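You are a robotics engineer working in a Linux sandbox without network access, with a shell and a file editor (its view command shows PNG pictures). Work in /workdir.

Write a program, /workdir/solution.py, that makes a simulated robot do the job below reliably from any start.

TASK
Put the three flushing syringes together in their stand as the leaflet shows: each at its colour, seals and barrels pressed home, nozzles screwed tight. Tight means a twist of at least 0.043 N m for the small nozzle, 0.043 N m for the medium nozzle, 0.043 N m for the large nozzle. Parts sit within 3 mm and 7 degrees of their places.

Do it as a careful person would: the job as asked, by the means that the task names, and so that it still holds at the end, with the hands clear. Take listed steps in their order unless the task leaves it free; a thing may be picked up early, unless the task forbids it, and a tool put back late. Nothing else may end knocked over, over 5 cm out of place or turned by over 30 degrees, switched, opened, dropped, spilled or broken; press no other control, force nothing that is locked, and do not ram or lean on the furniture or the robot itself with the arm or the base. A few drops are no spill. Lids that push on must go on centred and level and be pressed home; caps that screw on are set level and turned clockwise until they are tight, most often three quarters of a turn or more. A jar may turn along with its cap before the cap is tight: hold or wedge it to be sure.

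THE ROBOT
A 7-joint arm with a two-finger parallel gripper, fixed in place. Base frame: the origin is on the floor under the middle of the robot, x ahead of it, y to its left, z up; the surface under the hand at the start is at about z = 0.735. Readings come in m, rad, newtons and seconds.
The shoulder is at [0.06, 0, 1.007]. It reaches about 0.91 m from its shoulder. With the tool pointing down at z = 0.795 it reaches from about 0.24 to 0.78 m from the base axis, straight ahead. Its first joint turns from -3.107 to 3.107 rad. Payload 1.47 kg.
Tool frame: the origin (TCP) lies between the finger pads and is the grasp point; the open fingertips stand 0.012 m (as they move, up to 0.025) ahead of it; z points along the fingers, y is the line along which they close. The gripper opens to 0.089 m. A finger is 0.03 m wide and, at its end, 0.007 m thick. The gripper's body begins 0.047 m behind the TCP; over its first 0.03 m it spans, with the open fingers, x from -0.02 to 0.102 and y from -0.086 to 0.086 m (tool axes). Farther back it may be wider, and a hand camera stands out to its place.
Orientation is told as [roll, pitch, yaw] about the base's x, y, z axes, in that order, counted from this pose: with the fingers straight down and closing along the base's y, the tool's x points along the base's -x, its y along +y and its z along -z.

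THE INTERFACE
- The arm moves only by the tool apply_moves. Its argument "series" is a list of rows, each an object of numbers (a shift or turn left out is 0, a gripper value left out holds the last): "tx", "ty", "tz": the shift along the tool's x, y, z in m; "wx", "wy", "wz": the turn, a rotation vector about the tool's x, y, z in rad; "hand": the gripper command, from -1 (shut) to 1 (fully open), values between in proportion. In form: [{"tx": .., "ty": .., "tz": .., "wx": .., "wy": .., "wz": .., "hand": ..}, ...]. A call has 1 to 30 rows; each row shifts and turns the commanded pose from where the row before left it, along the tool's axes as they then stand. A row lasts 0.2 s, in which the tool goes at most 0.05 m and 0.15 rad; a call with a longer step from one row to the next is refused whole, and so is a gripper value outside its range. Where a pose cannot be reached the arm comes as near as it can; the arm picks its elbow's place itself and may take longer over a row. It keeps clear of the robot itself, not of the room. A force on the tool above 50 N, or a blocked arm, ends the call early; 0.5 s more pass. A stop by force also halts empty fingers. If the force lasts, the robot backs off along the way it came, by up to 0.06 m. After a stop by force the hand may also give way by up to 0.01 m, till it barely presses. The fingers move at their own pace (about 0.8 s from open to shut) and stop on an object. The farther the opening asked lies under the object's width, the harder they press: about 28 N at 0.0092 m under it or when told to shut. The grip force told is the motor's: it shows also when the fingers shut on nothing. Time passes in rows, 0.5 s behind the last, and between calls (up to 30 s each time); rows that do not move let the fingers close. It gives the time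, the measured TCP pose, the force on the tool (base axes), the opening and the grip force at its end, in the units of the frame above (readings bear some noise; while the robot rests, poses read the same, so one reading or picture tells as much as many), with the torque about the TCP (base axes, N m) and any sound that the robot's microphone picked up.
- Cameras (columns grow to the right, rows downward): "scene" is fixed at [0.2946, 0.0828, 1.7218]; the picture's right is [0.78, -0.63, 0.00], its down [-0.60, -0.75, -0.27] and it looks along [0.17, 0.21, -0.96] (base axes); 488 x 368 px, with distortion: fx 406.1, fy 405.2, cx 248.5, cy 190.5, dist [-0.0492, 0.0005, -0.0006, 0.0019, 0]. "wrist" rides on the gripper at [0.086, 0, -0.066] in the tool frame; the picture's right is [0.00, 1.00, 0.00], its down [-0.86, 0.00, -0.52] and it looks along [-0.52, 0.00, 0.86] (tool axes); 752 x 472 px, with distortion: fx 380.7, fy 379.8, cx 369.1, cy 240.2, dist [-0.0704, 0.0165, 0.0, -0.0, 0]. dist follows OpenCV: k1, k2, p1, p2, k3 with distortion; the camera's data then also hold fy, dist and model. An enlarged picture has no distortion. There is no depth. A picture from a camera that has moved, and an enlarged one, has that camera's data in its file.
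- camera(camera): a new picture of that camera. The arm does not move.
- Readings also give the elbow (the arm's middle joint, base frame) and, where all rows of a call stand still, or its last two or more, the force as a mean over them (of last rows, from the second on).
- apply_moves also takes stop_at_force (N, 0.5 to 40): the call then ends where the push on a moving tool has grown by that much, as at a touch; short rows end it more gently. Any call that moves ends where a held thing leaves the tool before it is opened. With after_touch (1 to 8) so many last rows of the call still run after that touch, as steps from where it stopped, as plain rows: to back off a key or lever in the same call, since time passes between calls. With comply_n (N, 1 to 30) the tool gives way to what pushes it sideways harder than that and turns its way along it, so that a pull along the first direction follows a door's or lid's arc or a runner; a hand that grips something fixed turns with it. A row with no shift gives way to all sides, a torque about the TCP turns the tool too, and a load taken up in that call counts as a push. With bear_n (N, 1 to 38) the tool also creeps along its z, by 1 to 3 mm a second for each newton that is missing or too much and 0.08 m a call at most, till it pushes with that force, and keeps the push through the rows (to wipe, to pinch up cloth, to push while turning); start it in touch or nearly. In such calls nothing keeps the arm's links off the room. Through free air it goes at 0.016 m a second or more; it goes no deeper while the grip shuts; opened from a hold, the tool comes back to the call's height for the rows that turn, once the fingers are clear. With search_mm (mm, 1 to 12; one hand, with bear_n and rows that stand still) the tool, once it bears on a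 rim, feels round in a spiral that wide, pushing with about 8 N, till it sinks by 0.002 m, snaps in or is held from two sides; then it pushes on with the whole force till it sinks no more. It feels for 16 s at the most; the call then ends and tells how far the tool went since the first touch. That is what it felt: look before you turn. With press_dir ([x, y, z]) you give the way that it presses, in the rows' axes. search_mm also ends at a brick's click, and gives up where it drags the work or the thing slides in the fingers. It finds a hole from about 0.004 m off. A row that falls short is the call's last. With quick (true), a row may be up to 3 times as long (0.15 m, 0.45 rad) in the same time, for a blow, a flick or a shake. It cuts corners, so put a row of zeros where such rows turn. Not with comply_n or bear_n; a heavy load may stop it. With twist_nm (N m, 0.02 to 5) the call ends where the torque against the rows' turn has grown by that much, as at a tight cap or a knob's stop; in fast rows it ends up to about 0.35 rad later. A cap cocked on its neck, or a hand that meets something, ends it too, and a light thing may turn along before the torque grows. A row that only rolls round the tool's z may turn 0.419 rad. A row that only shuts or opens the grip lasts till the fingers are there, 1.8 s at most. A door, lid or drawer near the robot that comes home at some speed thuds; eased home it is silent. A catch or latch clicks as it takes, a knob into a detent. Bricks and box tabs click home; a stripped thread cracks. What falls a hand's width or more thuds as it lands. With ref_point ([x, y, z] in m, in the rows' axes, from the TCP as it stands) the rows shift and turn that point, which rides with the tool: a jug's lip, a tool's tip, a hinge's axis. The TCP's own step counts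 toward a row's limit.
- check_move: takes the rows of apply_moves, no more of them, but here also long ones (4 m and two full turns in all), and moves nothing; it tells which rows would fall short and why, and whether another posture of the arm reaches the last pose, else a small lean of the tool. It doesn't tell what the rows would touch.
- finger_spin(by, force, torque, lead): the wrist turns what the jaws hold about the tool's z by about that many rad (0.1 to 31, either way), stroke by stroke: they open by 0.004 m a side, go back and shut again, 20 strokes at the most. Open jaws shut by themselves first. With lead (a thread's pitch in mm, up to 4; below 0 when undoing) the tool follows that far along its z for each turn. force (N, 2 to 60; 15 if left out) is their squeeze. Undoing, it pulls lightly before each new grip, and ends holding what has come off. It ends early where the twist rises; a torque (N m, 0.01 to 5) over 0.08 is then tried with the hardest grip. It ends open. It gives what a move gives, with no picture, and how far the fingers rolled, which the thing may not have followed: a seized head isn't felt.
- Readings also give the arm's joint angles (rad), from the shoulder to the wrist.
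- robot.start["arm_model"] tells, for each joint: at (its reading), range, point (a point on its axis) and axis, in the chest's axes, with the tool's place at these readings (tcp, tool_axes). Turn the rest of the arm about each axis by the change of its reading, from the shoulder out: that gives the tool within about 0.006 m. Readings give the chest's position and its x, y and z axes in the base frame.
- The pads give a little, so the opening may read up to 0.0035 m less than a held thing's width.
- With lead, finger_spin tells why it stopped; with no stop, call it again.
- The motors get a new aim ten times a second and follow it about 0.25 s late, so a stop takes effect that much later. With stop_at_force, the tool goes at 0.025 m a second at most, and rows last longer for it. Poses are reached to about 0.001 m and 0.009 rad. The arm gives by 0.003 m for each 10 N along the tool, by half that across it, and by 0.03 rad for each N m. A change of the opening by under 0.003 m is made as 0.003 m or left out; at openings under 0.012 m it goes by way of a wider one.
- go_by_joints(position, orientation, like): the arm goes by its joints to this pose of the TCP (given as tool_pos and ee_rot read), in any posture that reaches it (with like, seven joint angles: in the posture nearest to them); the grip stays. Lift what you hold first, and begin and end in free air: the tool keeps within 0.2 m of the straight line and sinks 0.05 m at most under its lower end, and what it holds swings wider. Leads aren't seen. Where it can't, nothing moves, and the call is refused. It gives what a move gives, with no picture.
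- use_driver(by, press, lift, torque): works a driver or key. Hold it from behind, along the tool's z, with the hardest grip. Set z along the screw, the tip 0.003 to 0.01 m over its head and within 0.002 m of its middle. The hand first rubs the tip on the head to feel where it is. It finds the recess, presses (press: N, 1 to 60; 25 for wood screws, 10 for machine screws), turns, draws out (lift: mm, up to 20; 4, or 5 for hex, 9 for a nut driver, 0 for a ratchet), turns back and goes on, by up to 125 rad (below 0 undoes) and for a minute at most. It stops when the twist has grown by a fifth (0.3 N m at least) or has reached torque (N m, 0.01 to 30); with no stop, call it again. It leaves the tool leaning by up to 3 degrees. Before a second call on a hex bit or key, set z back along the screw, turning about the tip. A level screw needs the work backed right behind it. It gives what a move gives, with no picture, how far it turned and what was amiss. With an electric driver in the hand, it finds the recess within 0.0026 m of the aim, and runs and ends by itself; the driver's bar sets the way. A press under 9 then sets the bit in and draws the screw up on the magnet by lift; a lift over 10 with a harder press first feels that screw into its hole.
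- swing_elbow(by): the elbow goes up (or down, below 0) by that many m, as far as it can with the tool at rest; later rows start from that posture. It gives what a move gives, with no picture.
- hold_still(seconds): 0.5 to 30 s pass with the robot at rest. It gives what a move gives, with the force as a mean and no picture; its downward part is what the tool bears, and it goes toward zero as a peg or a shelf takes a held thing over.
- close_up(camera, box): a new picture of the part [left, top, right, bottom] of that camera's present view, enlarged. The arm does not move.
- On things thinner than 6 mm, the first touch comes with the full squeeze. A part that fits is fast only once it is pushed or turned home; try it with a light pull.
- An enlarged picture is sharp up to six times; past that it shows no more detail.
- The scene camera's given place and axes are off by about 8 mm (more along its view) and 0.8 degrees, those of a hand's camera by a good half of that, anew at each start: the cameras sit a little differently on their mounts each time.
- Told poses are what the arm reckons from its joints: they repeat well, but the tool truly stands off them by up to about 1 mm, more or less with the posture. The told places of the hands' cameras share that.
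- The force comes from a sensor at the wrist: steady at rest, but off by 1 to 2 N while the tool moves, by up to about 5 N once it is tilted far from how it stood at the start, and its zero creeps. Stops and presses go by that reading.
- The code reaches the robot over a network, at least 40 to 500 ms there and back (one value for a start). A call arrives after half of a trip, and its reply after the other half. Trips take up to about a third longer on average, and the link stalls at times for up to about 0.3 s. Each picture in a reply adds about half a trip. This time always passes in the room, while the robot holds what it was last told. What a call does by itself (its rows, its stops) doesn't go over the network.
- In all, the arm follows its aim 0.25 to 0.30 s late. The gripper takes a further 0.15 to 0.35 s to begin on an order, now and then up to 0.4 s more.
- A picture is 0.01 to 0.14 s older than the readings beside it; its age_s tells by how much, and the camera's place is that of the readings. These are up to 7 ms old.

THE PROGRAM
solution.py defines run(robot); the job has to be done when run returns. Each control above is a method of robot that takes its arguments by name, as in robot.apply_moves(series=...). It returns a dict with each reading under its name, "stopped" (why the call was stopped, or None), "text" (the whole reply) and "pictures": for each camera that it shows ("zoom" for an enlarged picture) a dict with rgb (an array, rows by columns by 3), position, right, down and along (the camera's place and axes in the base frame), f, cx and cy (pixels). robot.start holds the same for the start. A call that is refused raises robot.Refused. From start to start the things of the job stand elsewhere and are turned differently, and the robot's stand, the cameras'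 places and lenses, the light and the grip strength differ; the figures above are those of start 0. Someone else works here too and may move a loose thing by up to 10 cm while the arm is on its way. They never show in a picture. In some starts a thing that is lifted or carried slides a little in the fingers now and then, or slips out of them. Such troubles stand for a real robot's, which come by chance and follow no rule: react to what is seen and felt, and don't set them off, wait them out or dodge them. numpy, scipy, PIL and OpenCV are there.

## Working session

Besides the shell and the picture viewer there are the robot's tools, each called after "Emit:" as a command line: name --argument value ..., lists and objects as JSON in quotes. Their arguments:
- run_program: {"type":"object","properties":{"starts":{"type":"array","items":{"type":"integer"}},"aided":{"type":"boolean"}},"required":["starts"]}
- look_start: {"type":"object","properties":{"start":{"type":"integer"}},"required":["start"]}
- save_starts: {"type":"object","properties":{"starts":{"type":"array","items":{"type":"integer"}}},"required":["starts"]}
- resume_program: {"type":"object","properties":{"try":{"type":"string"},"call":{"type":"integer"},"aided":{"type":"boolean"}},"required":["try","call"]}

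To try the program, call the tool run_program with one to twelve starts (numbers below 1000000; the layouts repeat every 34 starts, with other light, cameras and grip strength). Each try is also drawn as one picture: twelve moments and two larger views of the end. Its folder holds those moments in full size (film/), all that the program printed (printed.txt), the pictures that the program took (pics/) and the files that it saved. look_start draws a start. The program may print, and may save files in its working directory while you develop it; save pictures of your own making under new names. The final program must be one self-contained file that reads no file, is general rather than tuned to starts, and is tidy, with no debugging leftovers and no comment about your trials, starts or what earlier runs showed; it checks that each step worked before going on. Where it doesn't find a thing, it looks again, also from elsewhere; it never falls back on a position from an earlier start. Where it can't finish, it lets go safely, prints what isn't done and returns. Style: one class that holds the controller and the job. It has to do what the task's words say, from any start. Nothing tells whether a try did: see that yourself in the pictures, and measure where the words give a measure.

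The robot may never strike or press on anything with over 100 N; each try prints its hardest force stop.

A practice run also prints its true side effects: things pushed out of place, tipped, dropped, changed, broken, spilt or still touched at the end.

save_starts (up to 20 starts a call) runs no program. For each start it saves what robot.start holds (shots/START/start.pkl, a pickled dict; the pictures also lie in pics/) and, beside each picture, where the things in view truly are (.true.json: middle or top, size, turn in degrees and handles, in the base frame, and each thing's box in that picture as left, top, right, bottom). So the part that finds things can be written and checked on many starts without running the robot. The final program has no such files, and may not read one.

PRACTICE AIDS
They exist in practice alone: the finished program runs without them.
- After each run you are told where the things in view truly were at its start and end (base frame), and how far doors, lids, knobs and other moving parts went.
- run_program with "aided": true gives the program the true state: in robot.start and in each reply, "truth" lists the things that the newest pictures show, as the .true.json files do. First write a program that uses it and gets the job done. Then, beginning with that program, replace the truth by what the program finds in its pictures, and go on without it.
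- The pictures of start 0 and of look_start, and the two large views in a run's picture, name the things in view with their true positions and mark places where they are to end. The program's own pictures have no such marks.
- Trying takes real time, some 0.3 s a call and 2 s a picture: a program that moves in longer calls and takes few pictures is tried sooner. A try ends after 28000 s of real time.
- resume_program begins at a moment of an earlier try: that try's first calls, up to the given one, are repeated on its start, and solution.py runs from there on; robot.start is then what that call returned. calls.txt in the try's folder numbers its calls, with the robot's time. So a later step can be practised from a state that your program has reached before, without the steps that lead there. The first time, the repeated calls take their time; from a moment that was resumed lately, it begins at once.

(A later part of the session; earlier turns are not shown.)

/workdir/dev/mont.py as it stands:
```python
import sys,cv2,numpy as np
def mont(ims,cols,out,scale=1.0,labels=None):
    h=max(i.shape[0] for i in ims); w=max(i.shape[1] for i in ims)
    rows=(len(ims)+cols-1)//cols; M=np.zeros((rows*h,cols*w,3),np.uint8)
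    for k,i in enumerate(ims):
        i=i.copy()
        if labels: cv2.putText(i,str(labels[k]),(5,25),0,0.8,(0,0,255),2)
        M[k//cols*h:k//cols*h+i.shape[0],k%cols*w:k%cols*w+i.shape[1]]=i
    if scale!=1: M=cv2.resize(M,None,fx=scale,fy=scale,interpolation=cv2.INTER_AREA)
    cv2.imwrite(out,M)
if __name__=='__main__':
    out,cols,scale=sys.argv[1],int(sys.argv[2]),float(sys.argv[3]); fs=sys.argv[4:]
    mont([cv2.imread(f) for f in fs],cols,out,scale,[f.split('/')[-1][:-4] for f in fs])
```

```bash
cd /workdir; cat dev/e5.py; cat runs/008_start0/printed.txt | head -120
```

```text
np.set_printoptions(precision=4, suppress=True, linewidth=200)
class X(SyringeJob):
    def show(s, tag):
        l = s.reading
        print(tag, 't', l['clock'], 'p', (s.tool * 1000).round(1), 'aim', (s.aim * 1000).round(1), 'r', l['ee_rot'], 'F', l['ft_force'], 'T', l['ft_torque'], 'gap', l['finger_gap'], l['grasp_force'], l['stopped'], {k: v for k, v in l.items() if k not in ('text', 'truth', 'pictures', 'clock', 'tool_pos', 'ee_rot', 'ft_force', 'ft_torque', 'finger_gap', 'grasp_force', 'stopped', 'joint angles', 'elbow', 'chest position', 'chest axes')})
    def calibrate(s):
        st = s.find_stand(s.make_view(s.robot.start['pictures']['wrist']), True); az = s.azimuth(st)
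        s.move(at_height(s.aim, 1.05)); V = []; S = []; B = []
        for rel, z, side in ((-0.6, 0.97, 0.05), (-2.2, 0.97, -0.05), (-3.7, 0.96, 0.0), (-2.0, 0.92, 0.04), (-0.6, 0.90, -0.03)):
            s.move(at_height(st, z) - 0.02 * heading(az + rel) + side * heading(az + rel + np.pi / 2), az + rel, np.zeros(3))
            V.append(s.look()); S.append(s.find_stand(V[-1], True)); B.append(V[-1].tool - s.reading['tool_pos'])
        s.mount, s.stand, q = s.fit_mount(V, S); s.bias = np.mean(B, 0); s.aim = s.aim + s.bias
        print('cal', s.mount * 1000, s.stand, q, np.array(B) * 1000)
    def flat(s, sig=0.003): return [(sig, 0, 0, 0, 0, 0), (0, sig, 0, 0, 0, 0)]
    def centre(s, xy, n=3):
        for i in range(n):
            v = s.look(); e = at_height(xy - v.tool[:2], 0)
            if np.linalg.norm(e) < 0.0005: break
            s.move(s.aim + e)
        print('centre', e * 1000)
    def pick(s, part):
        t = [t for t in s.robot.start['truth'] if t['name'] == part.size + ' ' + part.kind][0]
        pose = Pose(at_height(t['centre'], TRAY), UP); yaw = s.azimuth(pose.base) - 0.5 if part.kind != 'plunger' else np.radians(-41)
        if part.kind in ('barrel', 'nozzle'): yaw = np.radians(-49)
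        s.move(at_height(s.aim, 1.02)); s.move(at_height(pose.base, 1.02), yaw, np.zeros(3), part.width + 0.02)
        s.move(at_height(pose.base, TRAY + part.height + 0.045))
        v = s.look(); pose, q = s.fit_shape(v, part.profile, part.colour, pose, s.flat(), (3 * MM, 1.5 * MM, 0.7 * MM)); print(part[:2], pose.base, q)
        s.move(s.aim + at_height(pose.base - v.tool, 0))
        s.move(at_height(s.aim, TRAY + part.grip), stop_at_force=5); s.show('down')
        v = s.look(); pose, q = s.fit_shape(v, part.profile, part.colour, pose, s.flat(), (2 * MM, 1 * MM, 0.7 * MM)); print('at grip', (pose.base - v.tool) @ v.tool_axes * 1000, q)
        s.set_opening(0); s.show('shut')
        rel = Pose((pose.base - v.tool) @ v.tool_axes, pose.axis @ v.tool_axes)
        rel = s.held(part, rel, 'shut')
        s.move(s.aim + UP * 0.02); s.show('lift'); rel = s.held(part, rel, 'lift')
        s.move(at_height(s.aim, 1.02)); return rel
    def held(s, part, rel, tag):
        v = s.look(); A = v.tool_axes; pose = Pose(v.tool + A @ rel.base, A @ rel.axis)
        z = s.look_closely(v, [pose.base, pose.base + pose.axis * min(part.height, 0.04)], part.profile[:, 1].max() + 0.01)
        for w in (v, z):
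            for fr in ([(*A[:, 0] * .002, 0, 0, 0), (*A[:, 1] * .002, 0, 0, 0)], [(*A[:, 0] * .002, 0, 0, 0), (*A[:, 1] * .002, 0, 0, 0), (*A[:, 2] * .002, 0, 0, 0)]):
                p, q = s.fit_shape(w, part.profile, part.colour, pose, fr, (2 * MM, MM, 0.5 * MM))
                print('   held', tag, w is z, len(fr), ((p.base - w.tool) @ A * 1000).round(2), round(q, 2))
                if len(fr) == 2: out = Pose((p.base - w.tool) @ A, rel.axis)
        return out
    def over(s, part, rel, target, z):
        yaw = s.stand[2] + np.pi / 2; az = s.azimuth(target); yaw = az - 0.3 - (az - 0.3 - yaw) % np.pi
        s.move(at_height(target, 1.02), yaw); s.move(at_height(target, z + rel.base[2] + 0.02)); rel = s.held(part, rel, 'over')
        v = s.look(); s.stand, q = s.fit_stand(v, s.stand); target = s.socket(part.size); print('stand', s.stand, q)
        if part.kind != 'plunger':
            pl = PARTS['plunger', part.size]; p, q = s.fit_shape(v, pl.profile[2:], pl.colour, Pose(target, UP), s.flat() + [(0, 0, .003, 0, 0, 0)], (3 * MM, MM, .7 * MM)); print('plunger', (p.base - target) * 1000, q); target = p.base
        s.move(at_height(s.aim, z + rel.base[2] + 0.004))
        s.centre((target - v.tool_axes @ rel.base)[:2]); s.look_closely(v, [at_height(target, z + 0.015)], 0.04)
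    def steps(s, n, dz, fmax):
        for i in range(n):
            s.move(s.aim - UP * dz); s.show('step')
            if s.reading['ft_force'][2] > fmax or s.reading['stopped']: break
def run(robot):
    s = X(robot); s.calibrate(); size = 'medium'
    part = PARTS['plunger', size]; rel = s.pick(part); s.over(part, rel, s.socket(size), STAND_TOP); s.steps(14, 0.002, 10)
    s.move(s.tool + UP * 0.003); s.show('back'); s.set_opening(part.width + 0.015); s.look(); s.move(s.aim + UP * 0.05); s.look()
    top = SOCKET_FLOOR + part.height
    part = PARTS['seal', size]; rel = s.pick(part); s.over(part, rel, s.socket(size), top); s.steps(26, 0.001, 35)
    s.look(); s.move(s.tool + UP * 0.008); s.show('back'); s.set_opening(part.width + 0.015); s.look(); s.move(s.aim + UP * 0.03); v = s.look(); s.look_closely(v, [at_height(s.socket(size), top)], 0.025)
    top += 0.007
    part = PARTS['barrel', size]; rel = s.pick(part); s.over(part, rel, s.socket(size), top); s.steps(8, 0.002, 30); s.steps(7, 0.01, 30); s.steps(25, 0.002, 35)
    s.look(); s.move(s.tool + UP * 0.008); s.show('back'); s.set_opening(part.width + 0.015); s.look(); s.move(s.aim + UP * 0.05); v = s.look(); s.look_closely(v, [at_height(s.socket(size), top)], 0.03)
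    top += 0.012
    part = PARTS['nozzle', size]; rel = s.pick(part); s.over(part, rel, s.socket(size), top); s.steps(16, 0.001, 5)
    s.look()
cal [3.3814 0.5263 8.975  1.3473 1.462  3.2496] [ 0.4412  0.3389 -2.7603] [np.float64(0.984313725490196), np.float64(1.0), np.float64(1.0), np.float64(1.0), np.float64(1.0)] [[ 0.1137  2.0367 -0.223 ]
 [ 0.0175  1.2884 -0.0873]
 [ 0.389   1.2359  0.1467]
 [ 0.1683  1.4055  1.0975]
 [ 0.6998  1.9118  0.1578]]
('plunger', 'medium') [0.2543 0.4986 0.7388] 0.8592233009708737
down t 30.2 p [253.5 499.1 842.4] aim [252.8 499.1 842.1] r [0.003, -0.003, -0.717] F [0.3, 0.0, 0.2] T [0.01, 0.04, 0.0] gap 0.0399 0.1 None {"joints allow a turn about the tool's z of": [4.538, -2.443]}
at grip [  0.3381  -0.0706 102.9991] 0.6979591836734694
shut t 32.1 p [253.5 499.  842.1] aim [252.8 499.1 842.1] r [0.003, -0.003, -0.717] F [0.4, -0.4, 0.5] T [0.06, 0.06, 0.0] gap 0.0195 28.2 None {'mean force': [0.27, -0.13, 0.39], "joints allow a turn about the tool's z of": [4.538, -2.443]}
   held shut False 2 [  0.28  -0.21 103.  ] 0.53
   held shut False 3 [ -0.1   -0.24 103.89] 0.58
   held shut True 2 [  0.25  -0.26 103.  ] 0.59
   held shut True 3 [ -0.03  -0.27 103.58] 0.57
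lift t 34.1 p [253.8 498.9 862.1] aim [252.8 499.1 862.1] r [-0.002, -0.002, -0.717] F [-0.2, 0.3, 0.1] T [-0.06, -0.04, 0.0] gap 0.0195 27.8 None {"joints allow a turn about the tool's z of": [4.538, -2.443]}
   held lift False 2 [  0.54  -0.2  103.  ] 0.61
   held lift False 3 [ -0.15  -0.3  103.67] 0.62
   held lift True 2 [  0.31  -0.26 102.71] 0.69
   held lift True 3 [  0.02  -0.26 103.38] 0.67
   held over False 2 [  0.9   -0.32 102.71] 0.46
   held over False 3 [  0.39  -0.21 103.37] 0.51
   held over True 2 [  0.3   -0.26 102.91] 0.65
   held over True 3 [  0.06  -0.26 103.42] 0.63
stand [ 0.441   0.3389 -2.7601] 0.943609022556391
centre [-0.3302  0.1017  0.    ]
step t 44.9 p [444.8 331.4 859.5] aim [444.2 331.4 859.9] r [0.0, 0.002, -1.188] F [-0.1, 0.1, -0.3] T [-0.01, -0.02, 0.0] gap 0.0195 27.7 None {"joints allow a turn about the tool's z of": [4.887, -1.92]}
step t 45.9 p [445.  331.4 858.7] aim [444.2 331.4 857.9] r [0.0, 0.002, -1.188] F [0.1, 0.0, 0.0] T [0.0, 0.01, 0.0] gap 0.0195 27.8 None {"joints allow a turn about the tool's z of": [4.887, -1.92]}
step t 46.9 p [444.8 331.3 856.5] aim [444.2 331.4 855.9] r [0.0, 0.002, -1.188] F [0.1, -0.1, -0.2] T [0.01, 0.02, 0.0] gap 0.0195 27.5 None {"joints allow a turn about the tool's z of": [4.887, -1.92]}
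step t 47.9 p [444.9 331.4 854.3] aim [444.2 331.4 853.9] r [0.0, 0.002, -1.188] F [0.0, 0.2, 0.0] T [-0.04, 0.0, 0.0] gap 0.0195 28.2 None {"joints allow a turn about the tool's z of": [4.887, -1.92]}
step t 48.9 p [445.1 331.2 852.3] aim [444.2 331.4 851.9] r [0.0, 0.002, -1.188] F [0.0, 0.0, -0.2] T [0.0, 0.0, 0.01] gap 0.0195 28.1 None {"joints allow a turn about the tool's z of": [4.887, -1.92]}
step t 49.9 p [444.8 331.3 850. ] aim [444.2 331.4 849.9] r [0.0, 0.002, -1.188] F [0.1, 0.0, -0.1] T [0.0, 0.01, 0.0] gap 0.0195 28.0 None {"joints allow a turn about the tool's z of": [4.887, -1.92]}
step t 50.9 p [445.  331.  847.5] aim [444.2 331.4 847.9] r [0.0, 0.002, -1.188] F [0.0, -0.1, 0.0] T [0.02, 0.0, 0.0] gap 0.0195 27.8 None {"joints allow a turn about the tool's z of": [4.887, -1.92]}
step t 51.9 p [445.  331.  846.5] aim [444.2 331.4 845.9] r [0.0, 0.002, -1.188] F [0.0, -0.2, 0.0] T [0.04, -0.01, 0.0] gap 0.0195 27.9 None {"joints allow a turn about the tool's z of": [4.887, -1.92]}
step t 52.9 p [445.2 331.3 846. ] aim [444.2 331.4 843.9] r [0.0, 0.002, -1.188] F [-0.6, -0.3, 3.2] T [-0.02, 0.0, 0.0] gap 0.0195 27.5 None {"joints allow a turn about the tool's z of": [4.887, -1.92]}
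step t 53.9 p [445.  331.9 846. ] aim [444.2 331.4 841.9] r [-0.002, 0.002, -1.188] F [-2.2, -1.8, 8.2] T [-0.11, 0.18, -0.01] gap 0.0195 27.4 None {"joints allow a turn about the tool's z of": [4.887, -1.92]}
step t 54.9 p [445.  331.9 846. ] aim [444.2 331.4 839.9] r [0.002, 0.002, -1.188] F [-2.8, -2.1, 10.8] T [-0.09, 0.13, -0.01] gap 0.0195 27.8 None {"joints allow a turn about the tool's z of": [4.887, -1.92]}
back t 55.9 p [445.7 331.3 848.9] aim [445.  331.9 849. ] r [-0.002, 0.002, -1.188] F [-0.7, -0.2, -0.1] T [0.03, 0.04, 0.0] gap 0.0195 27.9 None {"joints allow a turn about the tool's z of": [4.887, -1.92]}
('seal', 'medium') [0.3638 0.5037 0.7388] 0.9875
down t 70.2 p [363.9 504.  766. ] aim [362.5 503.7 766.3] r [0.0, 0.002, 0.527] F [0.1, 0.2, 0.4] T [-0.02, 0.01, 0.0] gap 0.0428 0.1 None {"joints allow a turn about the tool's z of": [6.283, -0.873]}
at grip [ 0.1809 -0.2819 27.2696] 1.0
shut t 73.2 p [363.8 504.1 766.3] aim [362.5 503.7 766.3] r [0.0, 0.002, 0.527] F [-0.1, -0.1, 0.4] T [0.02, -0.01, 0.0] gap 0.0212 27.6 None {'mean force': [0.12, -0.02, 0.33], "joints allow a turn about the tool's z of": [6.283, -0.873]}
   held shut False 2 [ 0.51 -1.25 27.27] 0.73
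   held shut False 3 [-1.3  -0.59 29.05] 0.86
   held shut True 2 [ 0.25  0.1  27.27] 0.58
   held shut True 3 [-0.76 -0.33 28.34] 0.72
lift t 75.1 p [363. 503. 786.] aim [362.5 503.7 786.3] r [0.0, 0.002, 0.527] F [-0.2, -0.2, 0.2] T [0.02, -0.03, 0.0] gap 0.0212 27.8 None {"joints allow a turn about the tool's z of": [6.283, -0.873]}
   held lift False 2 [ 0.37 -1.44 27.27] 0.68
   held lift False 3 [-1.49 -0.65 29.23] 0.88
   held lift True 2 [ 0.42 -1.07 27.07] 0.58
   held lift True 3 [-0.86 -0.5  28.42] 0.7
   held over False 2 [ 0.46 -1.39 27.07] 0.68
   held over False 3 [-1.1  -0.86 28.66] 0.77
   held over True 2 [-0.   -0.87 27.46] 0.62
   held over True 3 [-0.44 -0.74 27.88] 0.64
stand [ 0.4412  0.3389 -2.7605] 0.9661654135338346
plunger [ 1.0434 -2.0981 -2.4664] 0.7931034482758621
centre [ 0.3854 -0.2062  0.    ]
step t 88.7 p [445.3 330.3 885.1] aim [444.6 330.  884.8] r [-0.002, 0.002, -1.187] F [-0.2, 0.2, 0.2] T [-0.02, -0.03, 0.01] gap 0.0231 27.5 None {"joints allow a turn about the tool's z of": [4.887, -1.745]}
step t 89.7 p [445.5 330.1 884.1] aim [444.6 330.  883.8] r [-0.002, 0.002, -1.187] F [-0.2, -0.2, 0.3] T [0.04, -0.04, 0.01] gap 0.0231 27.9 None {"joints allow a turn about the tool's z of": [4.887, -1.745]}
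step t 90.7 p [445.5 329.9 882.9] aim [444.6 330.  882.8] r [-0.002, 0.002, -1.187] F [-0.2, -0.2, 0.4] T [0.03, -0.03, 0.0] gap 0.0231 27.8 None {"joints allow a turn about the tool's z of": [4.887, -1.745]}
step t 91.7 p [445.4 330.  881.9] aim [444.6 330.  881.8] r [-0.002, 0.002, -1.187] F [-0.4, -0.1, -0.1] T [0.02, -0.06, 0.0] gap 0.0231 27.4 None {"joints allow a turn about the tool's z of": [4.887, -1.745]}
step t 92.7 p [445.7 330.  880.9] aim [444.6 330.  880.8] r [-0.002, 0.002, -1.187] F [0.0, -0.1, 0.3] T [0.03, 0.0, 0.01] gap 0.0231 28.4 None {"joints allow a turn about the tool's z of": [4.887, -1.745]}
step t 93.7 p [445.7 330.  881. ] aim [444.6 330.  879.8] r [-0.002, 0.002, -1.187] F [-0.2, 0.0, 0.2] T [0.01, -0.03, 0.0] gap 0.0231 28.0 None {"joints allow a turn about the tool's z of": [4.887, -1.745]}
step t 94.8 p [445.7 330.3 880.2] aim [444.6 330.  878.8] r [-0.002, 0.002, -1.187] F [0.0, 0.2, 1.7] T [0.02, 0.03, 0.0] gap 0.0231 27.8 None {"joints allow a turn about the tool's z of": [4.887, -1.745]}
step t 95.8 p [445.7 330.4 880.1] aim [444.6 330.  877.8] r [0.0, 0.002, -1.187] F [-0.3, 0.2, 2.7] T [0.05, -0.01, 0.0] gap 0.0231 28.4 None {"joints allow a turn about the tool's z of": [4.887, -1.745]}
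step t 97.0 p [445.1 330.  877.5] aim [444.6 330.  876.8] r [-0.003, 0.002, -1.187] F [0.1, 0.0, 0.0] T [0.01, 0.01, 0.0] gap 0.0231 27.7 None {"joints allow a turn about the tool's z of": [4.887, -1.745]}
step t 98.2 p [445.4 330.4 877.2] aim [444.6 330.  875.8] r [0.0, 0.002, -1.187] F [-0.1, 0.2, 2.2] T [0.04, 0.0, 0.0] gap 0.0231 28.3 None {"joints allow a turn about the tool's z of": [4.887, -1.92]}
step t 99.2 p [445.6 330.8 876.9] aim [444.6 330.  874.8] r [0.0, 0.003, -1.187] F [-0.6, -0.1, 4.1] T [0.09, -0.01, 0.0] gap 0.0231 27.8 None {"joints allow a turn about the tool's z of": [4.887, -1.92]}
step t 100.2 p [445.6 330.8 876.9] aim [444.6 330.  873.8] r [0.0, 0.002, -1.187] F [-0.4, 0.2, 4.0] T [0.05, 0.01, 0.0] gap 0.0231 27.7 None {"joints allow a turn about the tool's z of": [4.887, -1.92]}
step t 101.2 p [445.5 330.8 876.8] aim [444.6 330.  872.8] r [0.002, 0.003, -1.187] F [-0.4, 0.0, 5.8] T [0.06, 0.01, 0.0] gap 0.0231 28.1 None {"joints allow a turn about the tool's z of": [4.887, -1.92]}
step t 102.2 p [445.7 330.9 876.7] aim [444.6 330.  871.8] r [0.002, 0.003, -1.187] F [-0.8, -0.3, 6.9] T [0.06, 0.0, 0.0] gap 0.0231 27.9 None {"joints allow a turn about the tool's z of": [4.887, -1.92]}
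step t 103.2 p [446.  331.2 876.7] aim [444.6 330.  870.8] r [0.003, 0.003, -1.187] F [-1.1, -0.6, 8.5] T [0.05, 0.01, 0.0] gap 0.0231 28.2 None {"joints allow a turn about the tool's z of": [4.887, -1.92]}
step t 104.2 p [446.5 331.4 876.8] aim [444.6 330.  869.8] r [0.003, 0.003, -1.187] F [-1.5, -1.0, 10.1] T [0.04, 0.04, 0.0] gap 0.0231 27.6 None {"joints allow a turn about the tool's z of": [4.887, -1.92]}
step t 105.2 p [446.6 331.4 876.8] aim [444.6 330.  868.8] r [0.003, 0.005, -1.187] F [-1.3, -0.9, 11.6] T [0.03, 0.09, 0.0] gap 0.0231 27.9 None {"joints allow a turn about the tool's z of": [4.887, -1.92]}
step t 106.2 p [446.8 331.5 876.7] aim [444.6 330.  867.8] r [0.005, 0.005, -1.187] F [-1.9, -1.2, 12.8] T [0.04, 0.06, -0.01] gap 0.0231 27.9 None {"joints allow a turn about the tool's z of": [4.887, -1.92]}
step t 107.2 p [447.8 331.4 876.7] aim [444.6 330.  866.8] r [0.007, 0.005, -1.189] F [-1.4, -1.4, 14.0] T [-0.02, 0.05, 0.0] gap 0.0231 27.8 None {"joints allow a turn about the tool's z of": [4.887, -1.92]}
step t 108.2 p [447.8 331.4 876.6] aim [444.6 330.  865.8] r [0.009, 0.005, -1.189] F [-1.2, -1.6, 15.8] T [0.01, 0.07, 0.0] gap 0.0231 28.0 None {"joints allow a turn about the tool's z of": [4.887, -1.92]}
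step t 109.2 p [448.1 331.6 876.6] aim [444.6 330.  864.8] r [0.009, 0.007, -1.189] F [-1.2, -1.9, 16.8] T [0.01, 0.09, 0.0] gap 0.0231 27.8 None {"joints allow a turn about the tool's z of": [4.887, -1.92]}
step t 110.2 p [448.2 332.6 876.8] aim [444.6 330.  863.8] r [0.011, 0.007, -1.189] F [-2.1, -2.0, 18.5] T [0.08, 0.07, 0.0] gap 0.0231 27.8 None {"joints allow a turn about the tool's z of": [4.887, -1.92]}
step t 111.3 p [448.3 332.4 876.8] aim [444.6 330.  862.8] r [0.011, 0.007, -1.187] F [-1.9, -1.5, 19.7] T [0.01, 0.16, 0.0] gap 0.0231 27.6 None {"joints allow a turn about the tool's z of": [4.887, -1.92]}
step t 112.3 p [448.4 332.7 876.7] aim [444.6 330.  861.8] r [0.012, 0.007, -1.188] F [-2.2, -2.1, 21.2] T [0.02, 0.08, 0.0] gap 0.0231 27.6 None {"joints allow a turn about the tool's z of": [4.887, -1.92]}
step t 113.4 p [449.2 332.8 876.4] aim [444.6 330.  860.8] r [0.014, 0.007, -1.187] F [-2.2, -1.8, 22.5] T [-0.01, 0.11, 0.0] gap 0.0231 28.4 None {"joints allow a turn about the tool's z of": [4.887, -1.92]}
step t 114.4 p [449.1 332.9 876.3] aim [444.6 330.  859.8] r [0.016, 0.007, -1.187] F [-2.1, -2.0, 24.0] T [0.02, 0.07, 0.0] gap 0.0231 28.1 None {"joints allow a turn about the tool's z of": [4.887, -1.92]}
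back t 115.8 p [450.1 332.5 884.6] aim [449.1 332.9 884.3] r [-0.002, 0.002, -1.189] F [-0.5, -0.2, -0.5] T [0.04, -0.07, 0.0] gap 0.0231 28.5 None {"joints allow a turn about the tool's z of": [4.887, -1.745]}
('barrel', 'medium') [0.7138 0.1742 0.7388] 0.4864864864864865
down t 131.5 p [714.1 174.7 834. ] aim [719.8 171.1 833.1] r [-0.002, -0.002, -0.866] F [-0.1, -0.4, 0.2] T [0.06, -0.02, 0.0] gap 0.0483 0.0 None {"joints allow a turn about the tool's z of": [5.411, -1.222]}
at grip [ 0.3553 -0.1195 95.1434] 0.43157894736842106
shut t 133.5 p [714.1 174.6 833.9] aim [719.8 171.1 833.1] r [-0.002, -0.002, -0.866] F [0.0, -0.3, 0.4] T [0.04, 0.01, 0.0] gap 0.0275 28.6 None {'mean force': [-0.1, -0.39, 0.27], "joints allow a turn about the tool's z of": [5.411, -1.222]}
   held shut False 2 [ 0.28  0.3  95.14] 0.39
   held shut False 3 [ 1.63  0.14 91.51] 0.7
   held shut True 2 [ 0.19 -0.21 95.15] 0.38
   held shut True 3 [ 1.67  0.21 91.57] 0.62
lift t 135.6 p [714.  173.9 853.6] aim [719.8 171.1 853.1] r [-0.002, -0.002, -0.866] F [0.5, -0.1, 0.5] T [0.03, 0.07, 0.01] gap 0.0275 27.5 None {"joints allow a turn about the tool's z of": [5.411, -1.047]}
   held lift False 2 [ 0.37  0.18 95.15] 0.38
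   held lift False 3 [ 1.71  0.05 91.49] 0.68
   held lift True 2 [ 0.44  0.13 94.94] 0.28
   held lift True 3 [ 1.75  0.16 91.41] 0.68
   held over False 2 [ 0.21  0.01 94.94] 0.42
   held over False 3 [ 1.48 -0.05 91.73] 0.64
   held over True 2 [ 0.31 -0.17 95.05] 0.31
   held over True 3 [ 1.69  0.11 91.33] 0.64
stand [ 0.4411  0.3389 -2.7603] 0.9360902255639098
plunger [ 0.2196 -0.3154 -1.0719] 0.5952380952380952
centre [ 0.4599 -0.0532  0.    ]
step t 150.0 p [443.9 330.9 949.1] aim [449.1 324.6 958.3] r [0.002, 0.003, -1.199] F [0.2, -0.2, -0.3] T [0.04, 0.02, 0.01] gap 0.0275 28.0 None {"joints allow a turn about the tool's z of": [4.189, -1.745]}
step t 151.0 p [443.8 331.  947. ] aim [449.1 324.6 956.3] r [0.002, 0.003, -1.199] F [0.0, -0.1, 0.2] T [0.02, -0.01, 0.01] gap 0.0275 28.0 None {"joints allow a turn about the tool's z of": [4.363, -1.745]}
step t 152.0 p [443.3 330.3 944.8] aim [449.1 324.6 954.3] r [0.002, 0.003, -1.199] F [0.2, -0.1, 0.3] T [0.03, 0.04, 0.0] gap 0.0275 27.7 None {"joints allow a turn about the tool's z of": [4.363, -1.745]}
step t 153.0 p [443.6 330.4 942.6] aim [449.1 324.6 952.3] r [0.002, 0.003, -1.199] F [0.4, -0.3, 0.2] T [0.05, 0.05, 0.01] gap 0.0275 27.8 None {"joints allow a turn about the tool's z of": [4.363, -1.745]}
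step t 154.0 p [443.4 330.3 941.9] aim [449.1 324.6 950.3] r [0.002, 0.003, -1.199] F [0.2, -0.5, 0.0] T [0.09, 0.03, 0.0] gap 0.0275 27.8 None {"joints allow a turn about the tool's z of": [4.363, -1.745]}
step t 155.0 p [443.5 330.5 939.5] aim [449.1 324.6 948.3] r [0.002, 0.003, -1.199] F [0.2, -0.4, 0.2] T [0.07, 0.02, 0.0] gap 0.0275 27.9 None {"joints allow a turn about the tool's z of": [4.363, -1.745]}
step t 156.0 p [443.6 330.3 936.9] aim [449.1 324.6 946.3] r [0.002, 0.003, -1.199] F [0.0, -0.2, 0.2] T [0.03, -0.01, 0.0] gap 0.0275 28.2 None {"joints allow a turn about the tool's z of": [4.363, -1.745]}
step t 157.0 p [443.6 330.4 934.8] aim [449.1 324.6 944.3] r [0.002, 0.003, -1.199] F [0.0, 0.2, 0.3] T [-0.02, -0.01, 0.01] gap 0.0275 27.9 None {"joints allow a turn about the tool's z of": [4.363, -1.745]}
step t 158.0 p [444.2 330.8 925.1] aim [449.1 324.6 934.3] r [0.002, 0.003, -1.199] F [0.0, -0.1, 0.1] T [0.03, -0.01, 0.0] gap 0.0275 27.9 None {"joints allow a turn about the tool's z of": [4.363, -1.745]}
step t 159.0 p [444.  330.3 915.2] aim [449.1 324.6 924.3] r [0.002, 0.003, -1.199] F [-0.1, -0.3, 0.4] T [0.05, -0.01, 0.01] gap 0.0275 27.9 None {"joints allow a turn about the tool's z of": [4.363, -1.92]}
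step t 160.0 p [444.1 330.6 905. ] aim [449.1 324.6 914.3] r [0.002, 0.003, -1.199] F [0.3, -0.1, 0.0] T [0.03, 0.05, 0.0] gap 0.0275 27.9 None {"joints allow a turn about the tool's z of": [4.363, -1.92]}
step t 161.0 p [444.2 330.4 895.2] aim [449.1 324.6 904.3] r [0.002, 0.003, -1.199] F [0.6, -0.2, 0.2] T [0.03, 0.08, 0.01] gap 0.0275 28.0 None {"joints allow a turn about the tool's z of": [4.363, -1.92]}
step t 162.0 p [444.3 330.7 885.5] aim [449.1 324.6 894.3] r [0.002, 0.003, -1.199] F [0.4, 0.0, 0.0] T [0.01, 0.05, 0.01] gap 0.0275 28.2 None {"joints allow a turn about the tool's z of": [4.363, -1.92]}
step t 163.0 p [444.5 330.3 875.8] aim [449.1 324.6 884.3] r [0.004, 0.003, -1.199] F [0.0, 0.0, 0.1] T [0.02, 0.0, 0.01] gap 0.0275 27.7 None {"joints allow a turn about the tool's z of": [4.363, -1.92]}
step t 164.0 p [444.3 330.2 865.1] aim [449.1 324.6 874.3] r [0.002, 0.003, -1.199] F [0.2, -0.6, 0.0] T [0.1, 0.03, 0.0] gap 0.0275 27.8 None {"joints allow a turn about the tool's z of": [4.363, -1.92]}
step t 165.0 p [444.6 330.2 864.7] aim [449.1 324.6 872.3] r [0.004, 0.002, -1.199] F [-0.4, -0.8, 3.2] T [0.02, 0.02, 0.0] gap 0.0275 27.7 None {"joints allow a turn about the tool's z of": [4.363, -1.92]}
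step t 166.1 p [445.1 330.6 864.6] aim [449.1 324.6 870.3] r [0.002, 0.002, -1.199] F [-1.0, -1.3, 5.6] T [-0.03, 0.08, -0.01] gap 0.0275 27.8 None {"joints allow a turn about the tool's z of": [4.363, -1.92]}
```

View /workdir/runs/008_start0/film.png

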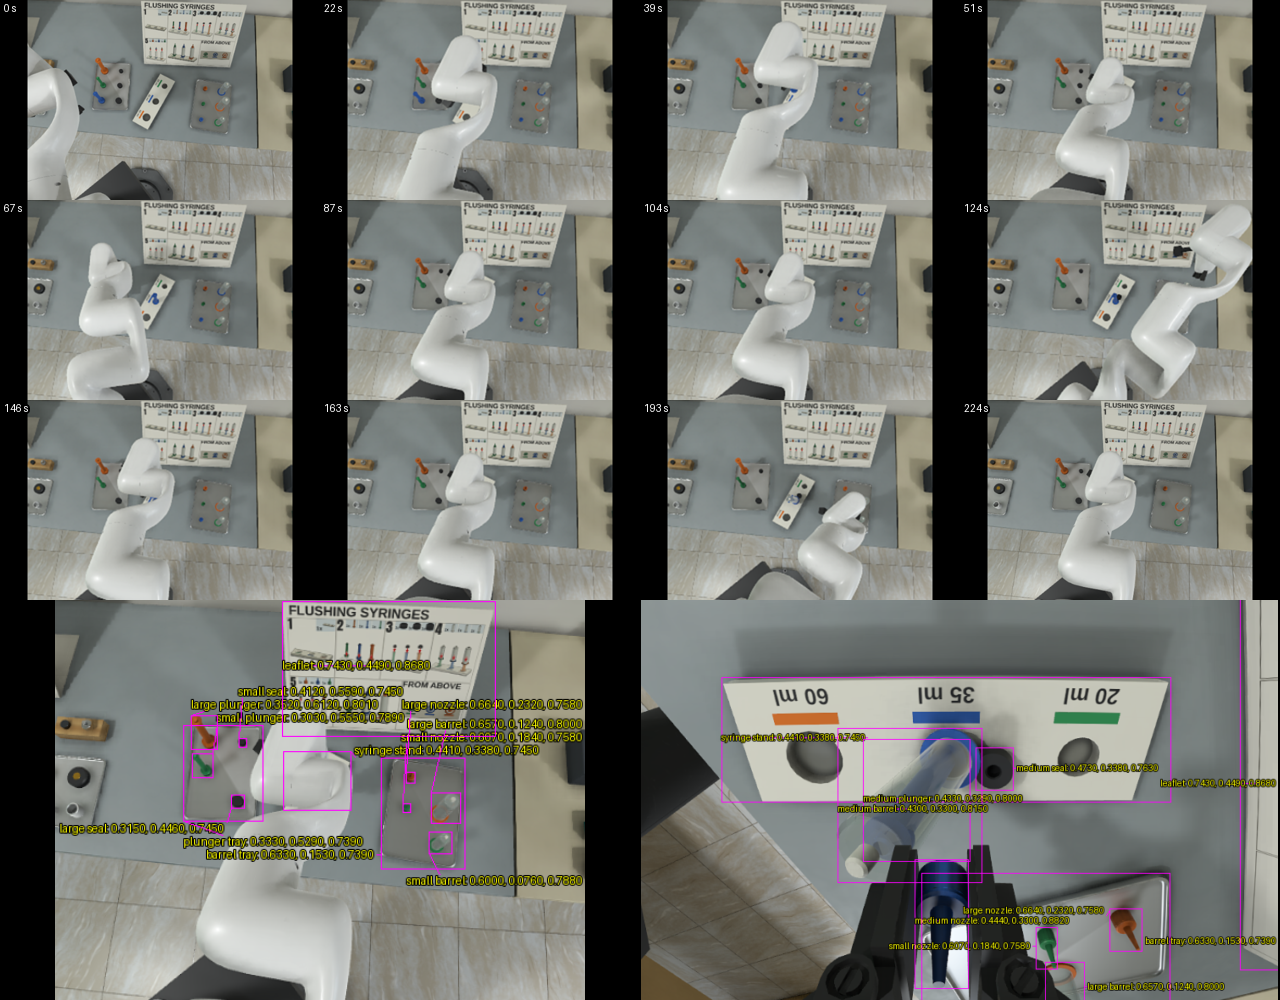

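```bash
cd /workdir; ls runs/008_start0/pics | grep png | tr '\n' ' '; echo; sed -n 120,200p runs/008_start0/printed.txt | cut -c1-190; sed -n 1,400p runs/008_start0/calls.txt | cut -c1-110 | sed -n 55,125p
```

```text
000_scene.png 000_wrist.png 003_wrist.png 006_wrist.png 008_wrist.png 011_wrist.png 013_wrist.png 018_wrist.png 022_wrist.png 024_wrist.png 026_zoom.png 028_wrist.png 029_zoom.png 034_wrist.png 035_zoom.png 036_wrist.png 038_wrist.png 039_zoom.png 056_wrist.png 058_wrist.png 064_wrist.png 067_wrist.png 070_wrist.png 071_zoom.png 073_wrist.png 074_zoom.png 079_wrist.png 080_zoom.png 081_wrist.png 083_wrist.png 086_wrist.png 087_zoom.png 118_wrist.png 122_wrist.png 124_wrist.png 125_zoom.png 130_wrist.png 134_wrist.png 136_wrist.png 137_zoom.png 139_wrist.png 140_zoom.png 145_wrist.png 146_zoom.png 147_wrist.png 149_wrist.png 152_wrist.png 153_zoom.png 185_wrist.png 188_wrist.png 191_wrist.png 192_zoom.png 196_wrist.png 200_wrist.png 202_wrist.png 203_zoom.png 205_wrist.png 206_zoom.png 211_wrist.png 212_zoom.png 213_wrist.png 215_wrist.png 217_wrist.png 218_zoom.png 236_wrist.png 
step t 166.1 p [445.1 330.6 864.6] aim [449.1 324.6 870.3] r [0.002, 0.002, -1.199] F [-1.0, -1.3, 5.6] T [-0.03, 0.08, -0.01] gap 0.0275 27.8 None {"joints allow a turn about the tool's z o
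step t 167.1 p [444.4 331.1 862.3] aim [449.1 324.6 868.3] r [0.006, 0.002, -1.199] F [-0.9, -1.0, 6.6] T [-0.05, -0.05, -0.02] gap 0.0275 28.0 None {"joints allow a turn about the tool's z 
step t 168.1 p [444.5 331.1 862.2] aim [449.1 324.6 866.3] r [0.007, 0.002, -1.199] F [-1.9, -1.5, 9.4] T [0.01, -0.08, -0.02] gap 0.0275 28.1 None {"joints allow a turn about the tool's z o
step t 169.1 p [444.9 331.5 862.1] aim [449.1 324.6 864.3] r [0.007, 0.002, -1.199] F [-2.7, -2.0, 12.9] T [-0.09, 0.0, -0.03] gap 0.0275 27.9 None {"joints allow a turn about the tool's z o
step t 170.1 p [445.6 331.9 862.1] aim [449.1 324.6 862.3] r [0.007, 0.0, -1.199] F [-3.4, -2.8, 16.2] T [-0.2, 0.12, -0.04] gap 0.0275 28.1 None {"joints allow a turn about the tool's z of"
step t 171.1 p [446.  332.2 862. ] aim [449.1 324.6 860.3] r [0.011, 0.002, -1.199] F [-4.3, -2.6, 19.3] T [-0.21, -0.02, -0.04] gap 0.0275 28.3 None {"joints allow a turn about the tool's z
step t 172.1 p [446.2 332.4 862. ] aim [449.1 324.6 858.3] r [0.014, 0.002, -1.199] F [-4.4, -2.5, 21.8] T [-0.19, -0.05, -0.04] gap 0.0275 27.8 None {"joints allow a turn about the tool's z
step t 173.1 p [446.4 333.1 861.9] aim [449.1 324.6 856.3] r [0.018, 0.0, -1.201] F [-3.8, -3.4, 23.4] T [-0.21, -0.07, -0.05] gap 0.0275 28.0 None {"joints allow a turn about the tool's z o
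step t 174.1 p [446.9 333.2 861.8] aim [449.1 324.6 854.3] r [0.019, 0.002, -1.199] F [-4.5, -3.3, 26.1] T [-0.15, 0.0, -0.04] gap 0.0275 28.4 None {"joints allow a turn about the tool's z o
step t 175.1 p [447.4 333.8 861.8] aim [449.1 324.6 852.3] r [0.021, 0.0, -1.201] F [-5.3, -4.1, 29.1] T [-0.28, -0.05, -0.06] gap 0.0275 27.8 None {"joints allow a turn about the tool's z o
step t 176.1 p [447.4 334.6 861.4] aim [449.1 324.6 850.3] r [0.023, -0.002, -1.203] F [-5.5, -4.1, 32.2] T [-0.27, 0.02, -0.04] gap 0.0275 27.8 None {"joints allow a turn about the tool's z
step t 177.1 p [447.7 335.4 861.3] aim [449.1 324.6 848.3] r [0.021, 0.002, -1.201] F [-7.6, -4.3, 35.2] T [-0.21, 0.11, -0.04] gap 0.0275 27.8 None {"joints allow a turn about the tool's z 
back t 178.5 p [442.7 340.5 862.1] aim [447.7 335.4 869.3] r [0.0, -0.009, -1.203] F [-0.7, -2.4, 6.0] T [-0.17, 0.0, -0.03] gap 0.0275 28.2 None {"joints allow a turn about the tool's z of"
('nozzle', 'medium') [0.5494 0.1355 0.7388] 0.6625
down t 192.6 p [549.9 136.  763.4] aim [549.9 136.  763.4] r [0.003, 0.0, -0.864] F [0.0, -0.5, 1.4] T [0.05, 0.06, 0.01] gap 0.038 0.1 stopped in row 2: the force on the tool changed by as 
at grip [ 0.5034 -0.6929 24.6112] 0.6153846153846154
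shut t 194.6 p [549.8 135.9 764.2] aim [549.9 136.  763.4] r [0.003, 0.0, -0.864] F [0.0, -0.8, 2.6] T [0.03, 0.02, 0.02] gap 0.0172 27.7 None {'mean force': [-0.2, -0.62, 1.82], "joints all
   held shut False 2 [ 2.02 -0.54 24.61] 0.33
   held shut False 3 [-0.62 -0.54 26.16] 0.45
   held shut True 2 [ 1.92 -0.55 24.62] 0.48
   held shut True 3 [-0.35 -0.56 25.91] 0.57
lift t 196.6 p [548.7 135.5 783.1] aim [549.9 136.  783.4] r [0.003, 0.0, -0.864] F [0.2, -0.5, 0.4] T [0.09, 0.02, 0.0] gap 0.0172 27.8 None {"joints allow a turn about the tool's z of": [5
   held lift False 2 [ 2.24 -0.6  24.62] 0.48
   held lift False 3 [-0.05 -0.65 25.98] 0.81
   held lift True 2 [ 1.34 -0.45 24.53] 0.52
   held lift True 3 [ 0.52 -0.57 25.51] 0.84
   held over False 2 [ 2.07 -0.42 24.53] 0.43
   held over False 3 [-3.04 -0.76 27.42] 0.87
   held over True 2 [ 0.96 -0.54 24.82] 0.56
   held over True 3 [-1.93 -0.69 26.34] 0.7
stand [ 0.4412  0.3388 -2.7604] 0.8721804511278195
plunger [0. 0. 0.] 0.0
centre [ 0.0231 -0.1431  0.    ]
step t 208.6 p [445.1 331.1 900.6] aim [444.9 330.5 901.1] r [0.005, 0.0, -1.189] F [0.3, 0.0, 0.4] T [0.0, 0.05, 0.0] gap 0.0172 28.1 None {"joints allow a turn about the tool's z of": [4.3
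step t 209.6 p [444.8 331.1 899.4] aim [444.9 330.5 900.1] r [0.005, 0.0, -1.189] F [0.4, 0.1, 0.5] T [-0.01, 0.05, 0.01] gap 0.0172 28.2 None {"joints allow a turn about the tool's z of": [
step t 210.6 p [444.8 331.1 898.5] aim [444.9 330.5 899.1] r [0.005, 0.0, -1.189] F [0.2, 0.0, 0.5] T [0.0, 0.02, 0.01] gap 0.0172 27.6 None {"joints allow a turn about the tool's z of": [4.
step t 211.6 p [444.6 331.  897.4] aim [444.9 330.5 898.1] r [0.005, 0.0, -1.189] F [0.2, 0.1, 0.3] T [0.0, 0.02, 0.0] gap 0.0172 27.8 None {"joints allow a turn about the tool's z of": [4.3
step t 212.7 p [444.6 331.  896.3] aim [444.9 330.5 897.1] r [0.005, 0.0, -1.189] F [0.0, 0.0, 0.6] T [0.0, 0.0, 0.0] gap 0.0172 28.0 None {"joints allow a turn about the tool's z of": [4.36
step t 213.7 p [444.8 330.9 895.1] aim [444.9 330.5 896.1] r [0.005, 0.0, -1.189] F [0.1, 0.0, 0.4] T [0.01, 0.01, 0.0] gap 0.0172 27.5 None {"joints allow a turn about the tool's z of": [4.
step t 214.7 p [444.8 331.  894.2] aim [444.9 330.5 895.1] r [0.005, 0.0, -1.189] F [-0.2, 0.1, 0.6] T [-0.01, -0.03, 0.0] gap 0.0172 27.5 None {"joints allow a turn about the tool's z of": 
step t 215.7 p [444.7 331.  893. ] aim [444.9 330.5 894.1] r [0.005, 0.0, -1.189] F [0.3, 0.1, 0.4] T [-0.01, 0.04, 0.0] gap 0.0172 27.9 None {"joints allow a turn about the tool's z of": [4
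step t 216.7 p [444.4 330.8 892.1] aim [444.9 330.5 893.1] r [0.005, 0.0, -1.189] F [0.6, -0.2, 0.4] T [0.04, 0.09, 0.0] gap 0.0172 27.9 None {"joints allow a turn about the tool's z of": [4
step t 217.8 p [444.7 330.8 891. ] aim [444.9 330.5 892.1] r [0.005, 0.0, -1.189] F [0.2, -0.4, 0.4] T [0.06, 0.02, 0.0] gap 0.0172 27.6 None {"joints allow a turn about the tool's z of": [4
step t 218.8 p [444.6 331.  890.2] aim [444.9 330.5 891.1] r [0.005, 0.0, -1.189] F [-0.3, -0.2, 0.6] T [0.03, -0.04, 0.0] gap 0.0172 28.2 None {"joints allow a turn about the tool's z of": 
step t 219.9 p [444.7 330.9 889.3] aim [444.9 330.5 890.1] r [0.005, 0.0, -1.189] F [-0.2, -0.2, 0.6] T [0.04, -0.02, 0.0] gap 0.0172 27.9 None {"joints allow a turn about the tool's z of": 
step t 220.9 p [444.7 331.2 888. ] aim [444.9 330.5 889.1] r [0.005, 0.0, -1.189] F [0.3, -0.1, 0.3] T [0.01, 0.04, 0.0] gap 0.0172 28.3 None {"joints allow a turn about the tool's z of": [4
step t 221.9 p [444.6 330.8 887.2] aim [444.9 330.5 888.1] r [0.005, 0.0, -1.189] F [0.2, -0.1, 0.6] T [0.02, 0.02, 0.0] gap 0.0172 28.2 None {"joints allow a turn about the tool's z of": [4
step t 222.9 p [444.6 330.9 887.3] aim [444.9 330.5 887.1] r [0.005, 0.0, -1.189] F [0.2, 0.0, 0.5] T [0.0, 0.03, 0.0] gap 0.0172 28.1 None {"joints allow a turn about the tool's z of": [4.3
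step t 223.9 p [444.6 330.9 886.2] aim [444.9 330.5 886.1] r [0.005, 0.0, -1.189] F [0.1, -0.2, 0.9] T [0.04, 0.01, 0.0] gap 0.0172 27.8 None {"joints allow a turn about the tool's z of": [4
55 70.2 s apply_moves
56 70.4 s camera
57 73.2 s apply_moves
58 73.4 s camera
59 73.8 s close_up
60 75.1 s apply_moves
61 75.4 s camera
62 75.8 s close_up
63 78.1 s apply_moves
64 81.5 s apply_moves
65 83.0 s apply_moves
66 83.2 s camera
67 83.7 s close_up
68 84.2 s camera
69 85.5 s apply_moves
70 85.7 s camera
71 86.9 s apply_moves
72 87.1 s camera
73 87.5 s close_up
74 88.7 s apply_moves
75 89.7 s apply_moves
76 90.7 s apply_moves
77 91.7 s apply_moves
78 92.7 s apply_moves
79 93.7 s apply_moves
80 94.8 s apply_moves
81 95.8 s apply_moves
82 97.0 s apply_moves
83 98.2 s apply_moves
84 99.2 s apply_moves
85 100.2 s apply_moves
86 101.2 s apply_moves
87 102.2 s apply_moves
88 103.2 s apply_moves
89 104.2 s apply_moves
90 105.2 s apply_moves
91 106.2 s apply_moves
92 107.2 s apply_moves
93 108.2 s apply_moves
94 109.2 s apply_moves
95 110.2 s apply_moves
96 111.3 s apply_moves
97 112.3 s apply_moves
98 113.4 s apply_moves
99 114.4 s apply_moves
100 114.6 s camera
101 115.8 s apply_moves
102 117.4 s apply_moves
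103 117.6 s camera
104 118.8 s apply_moves
105 119.0 s camera
106 119.5 s close_up
107 121.8 s apply_moves
108 124.3 s apply_moves
109 126.0 s apply_moves
110 126.2 s camera
111 127.5 s apply_moves
112 131.5 s apply_moves
113 131.8 s camera
114 133.5 s apply_moves
115 133.8 s camera
116 134.2 s close_up
117 135.6 s apply_moves
118 135.9 s camera
119 136.3 s close_up
120 138.7 s apply_moves
121 141.3 s apply_moves
122 142.6 s apply_moves
123 142.8 s camera
124 143.3 s close_up
125 143.8 s camera
```

```bash
cd /workdir; R=runs/008_start0/pics; python3 dev/mont.py /tmp/m.png 3 0.75 $R/070_wrist.png $R/071_zoom.png $R/080_zoom.png $R/087_zoom.png $R/118_wrist.png $R/122_wrist.png $R/124_wrist.png $R/125_zoom.png $R/153_zoom.png
```

```text
(no output)
```

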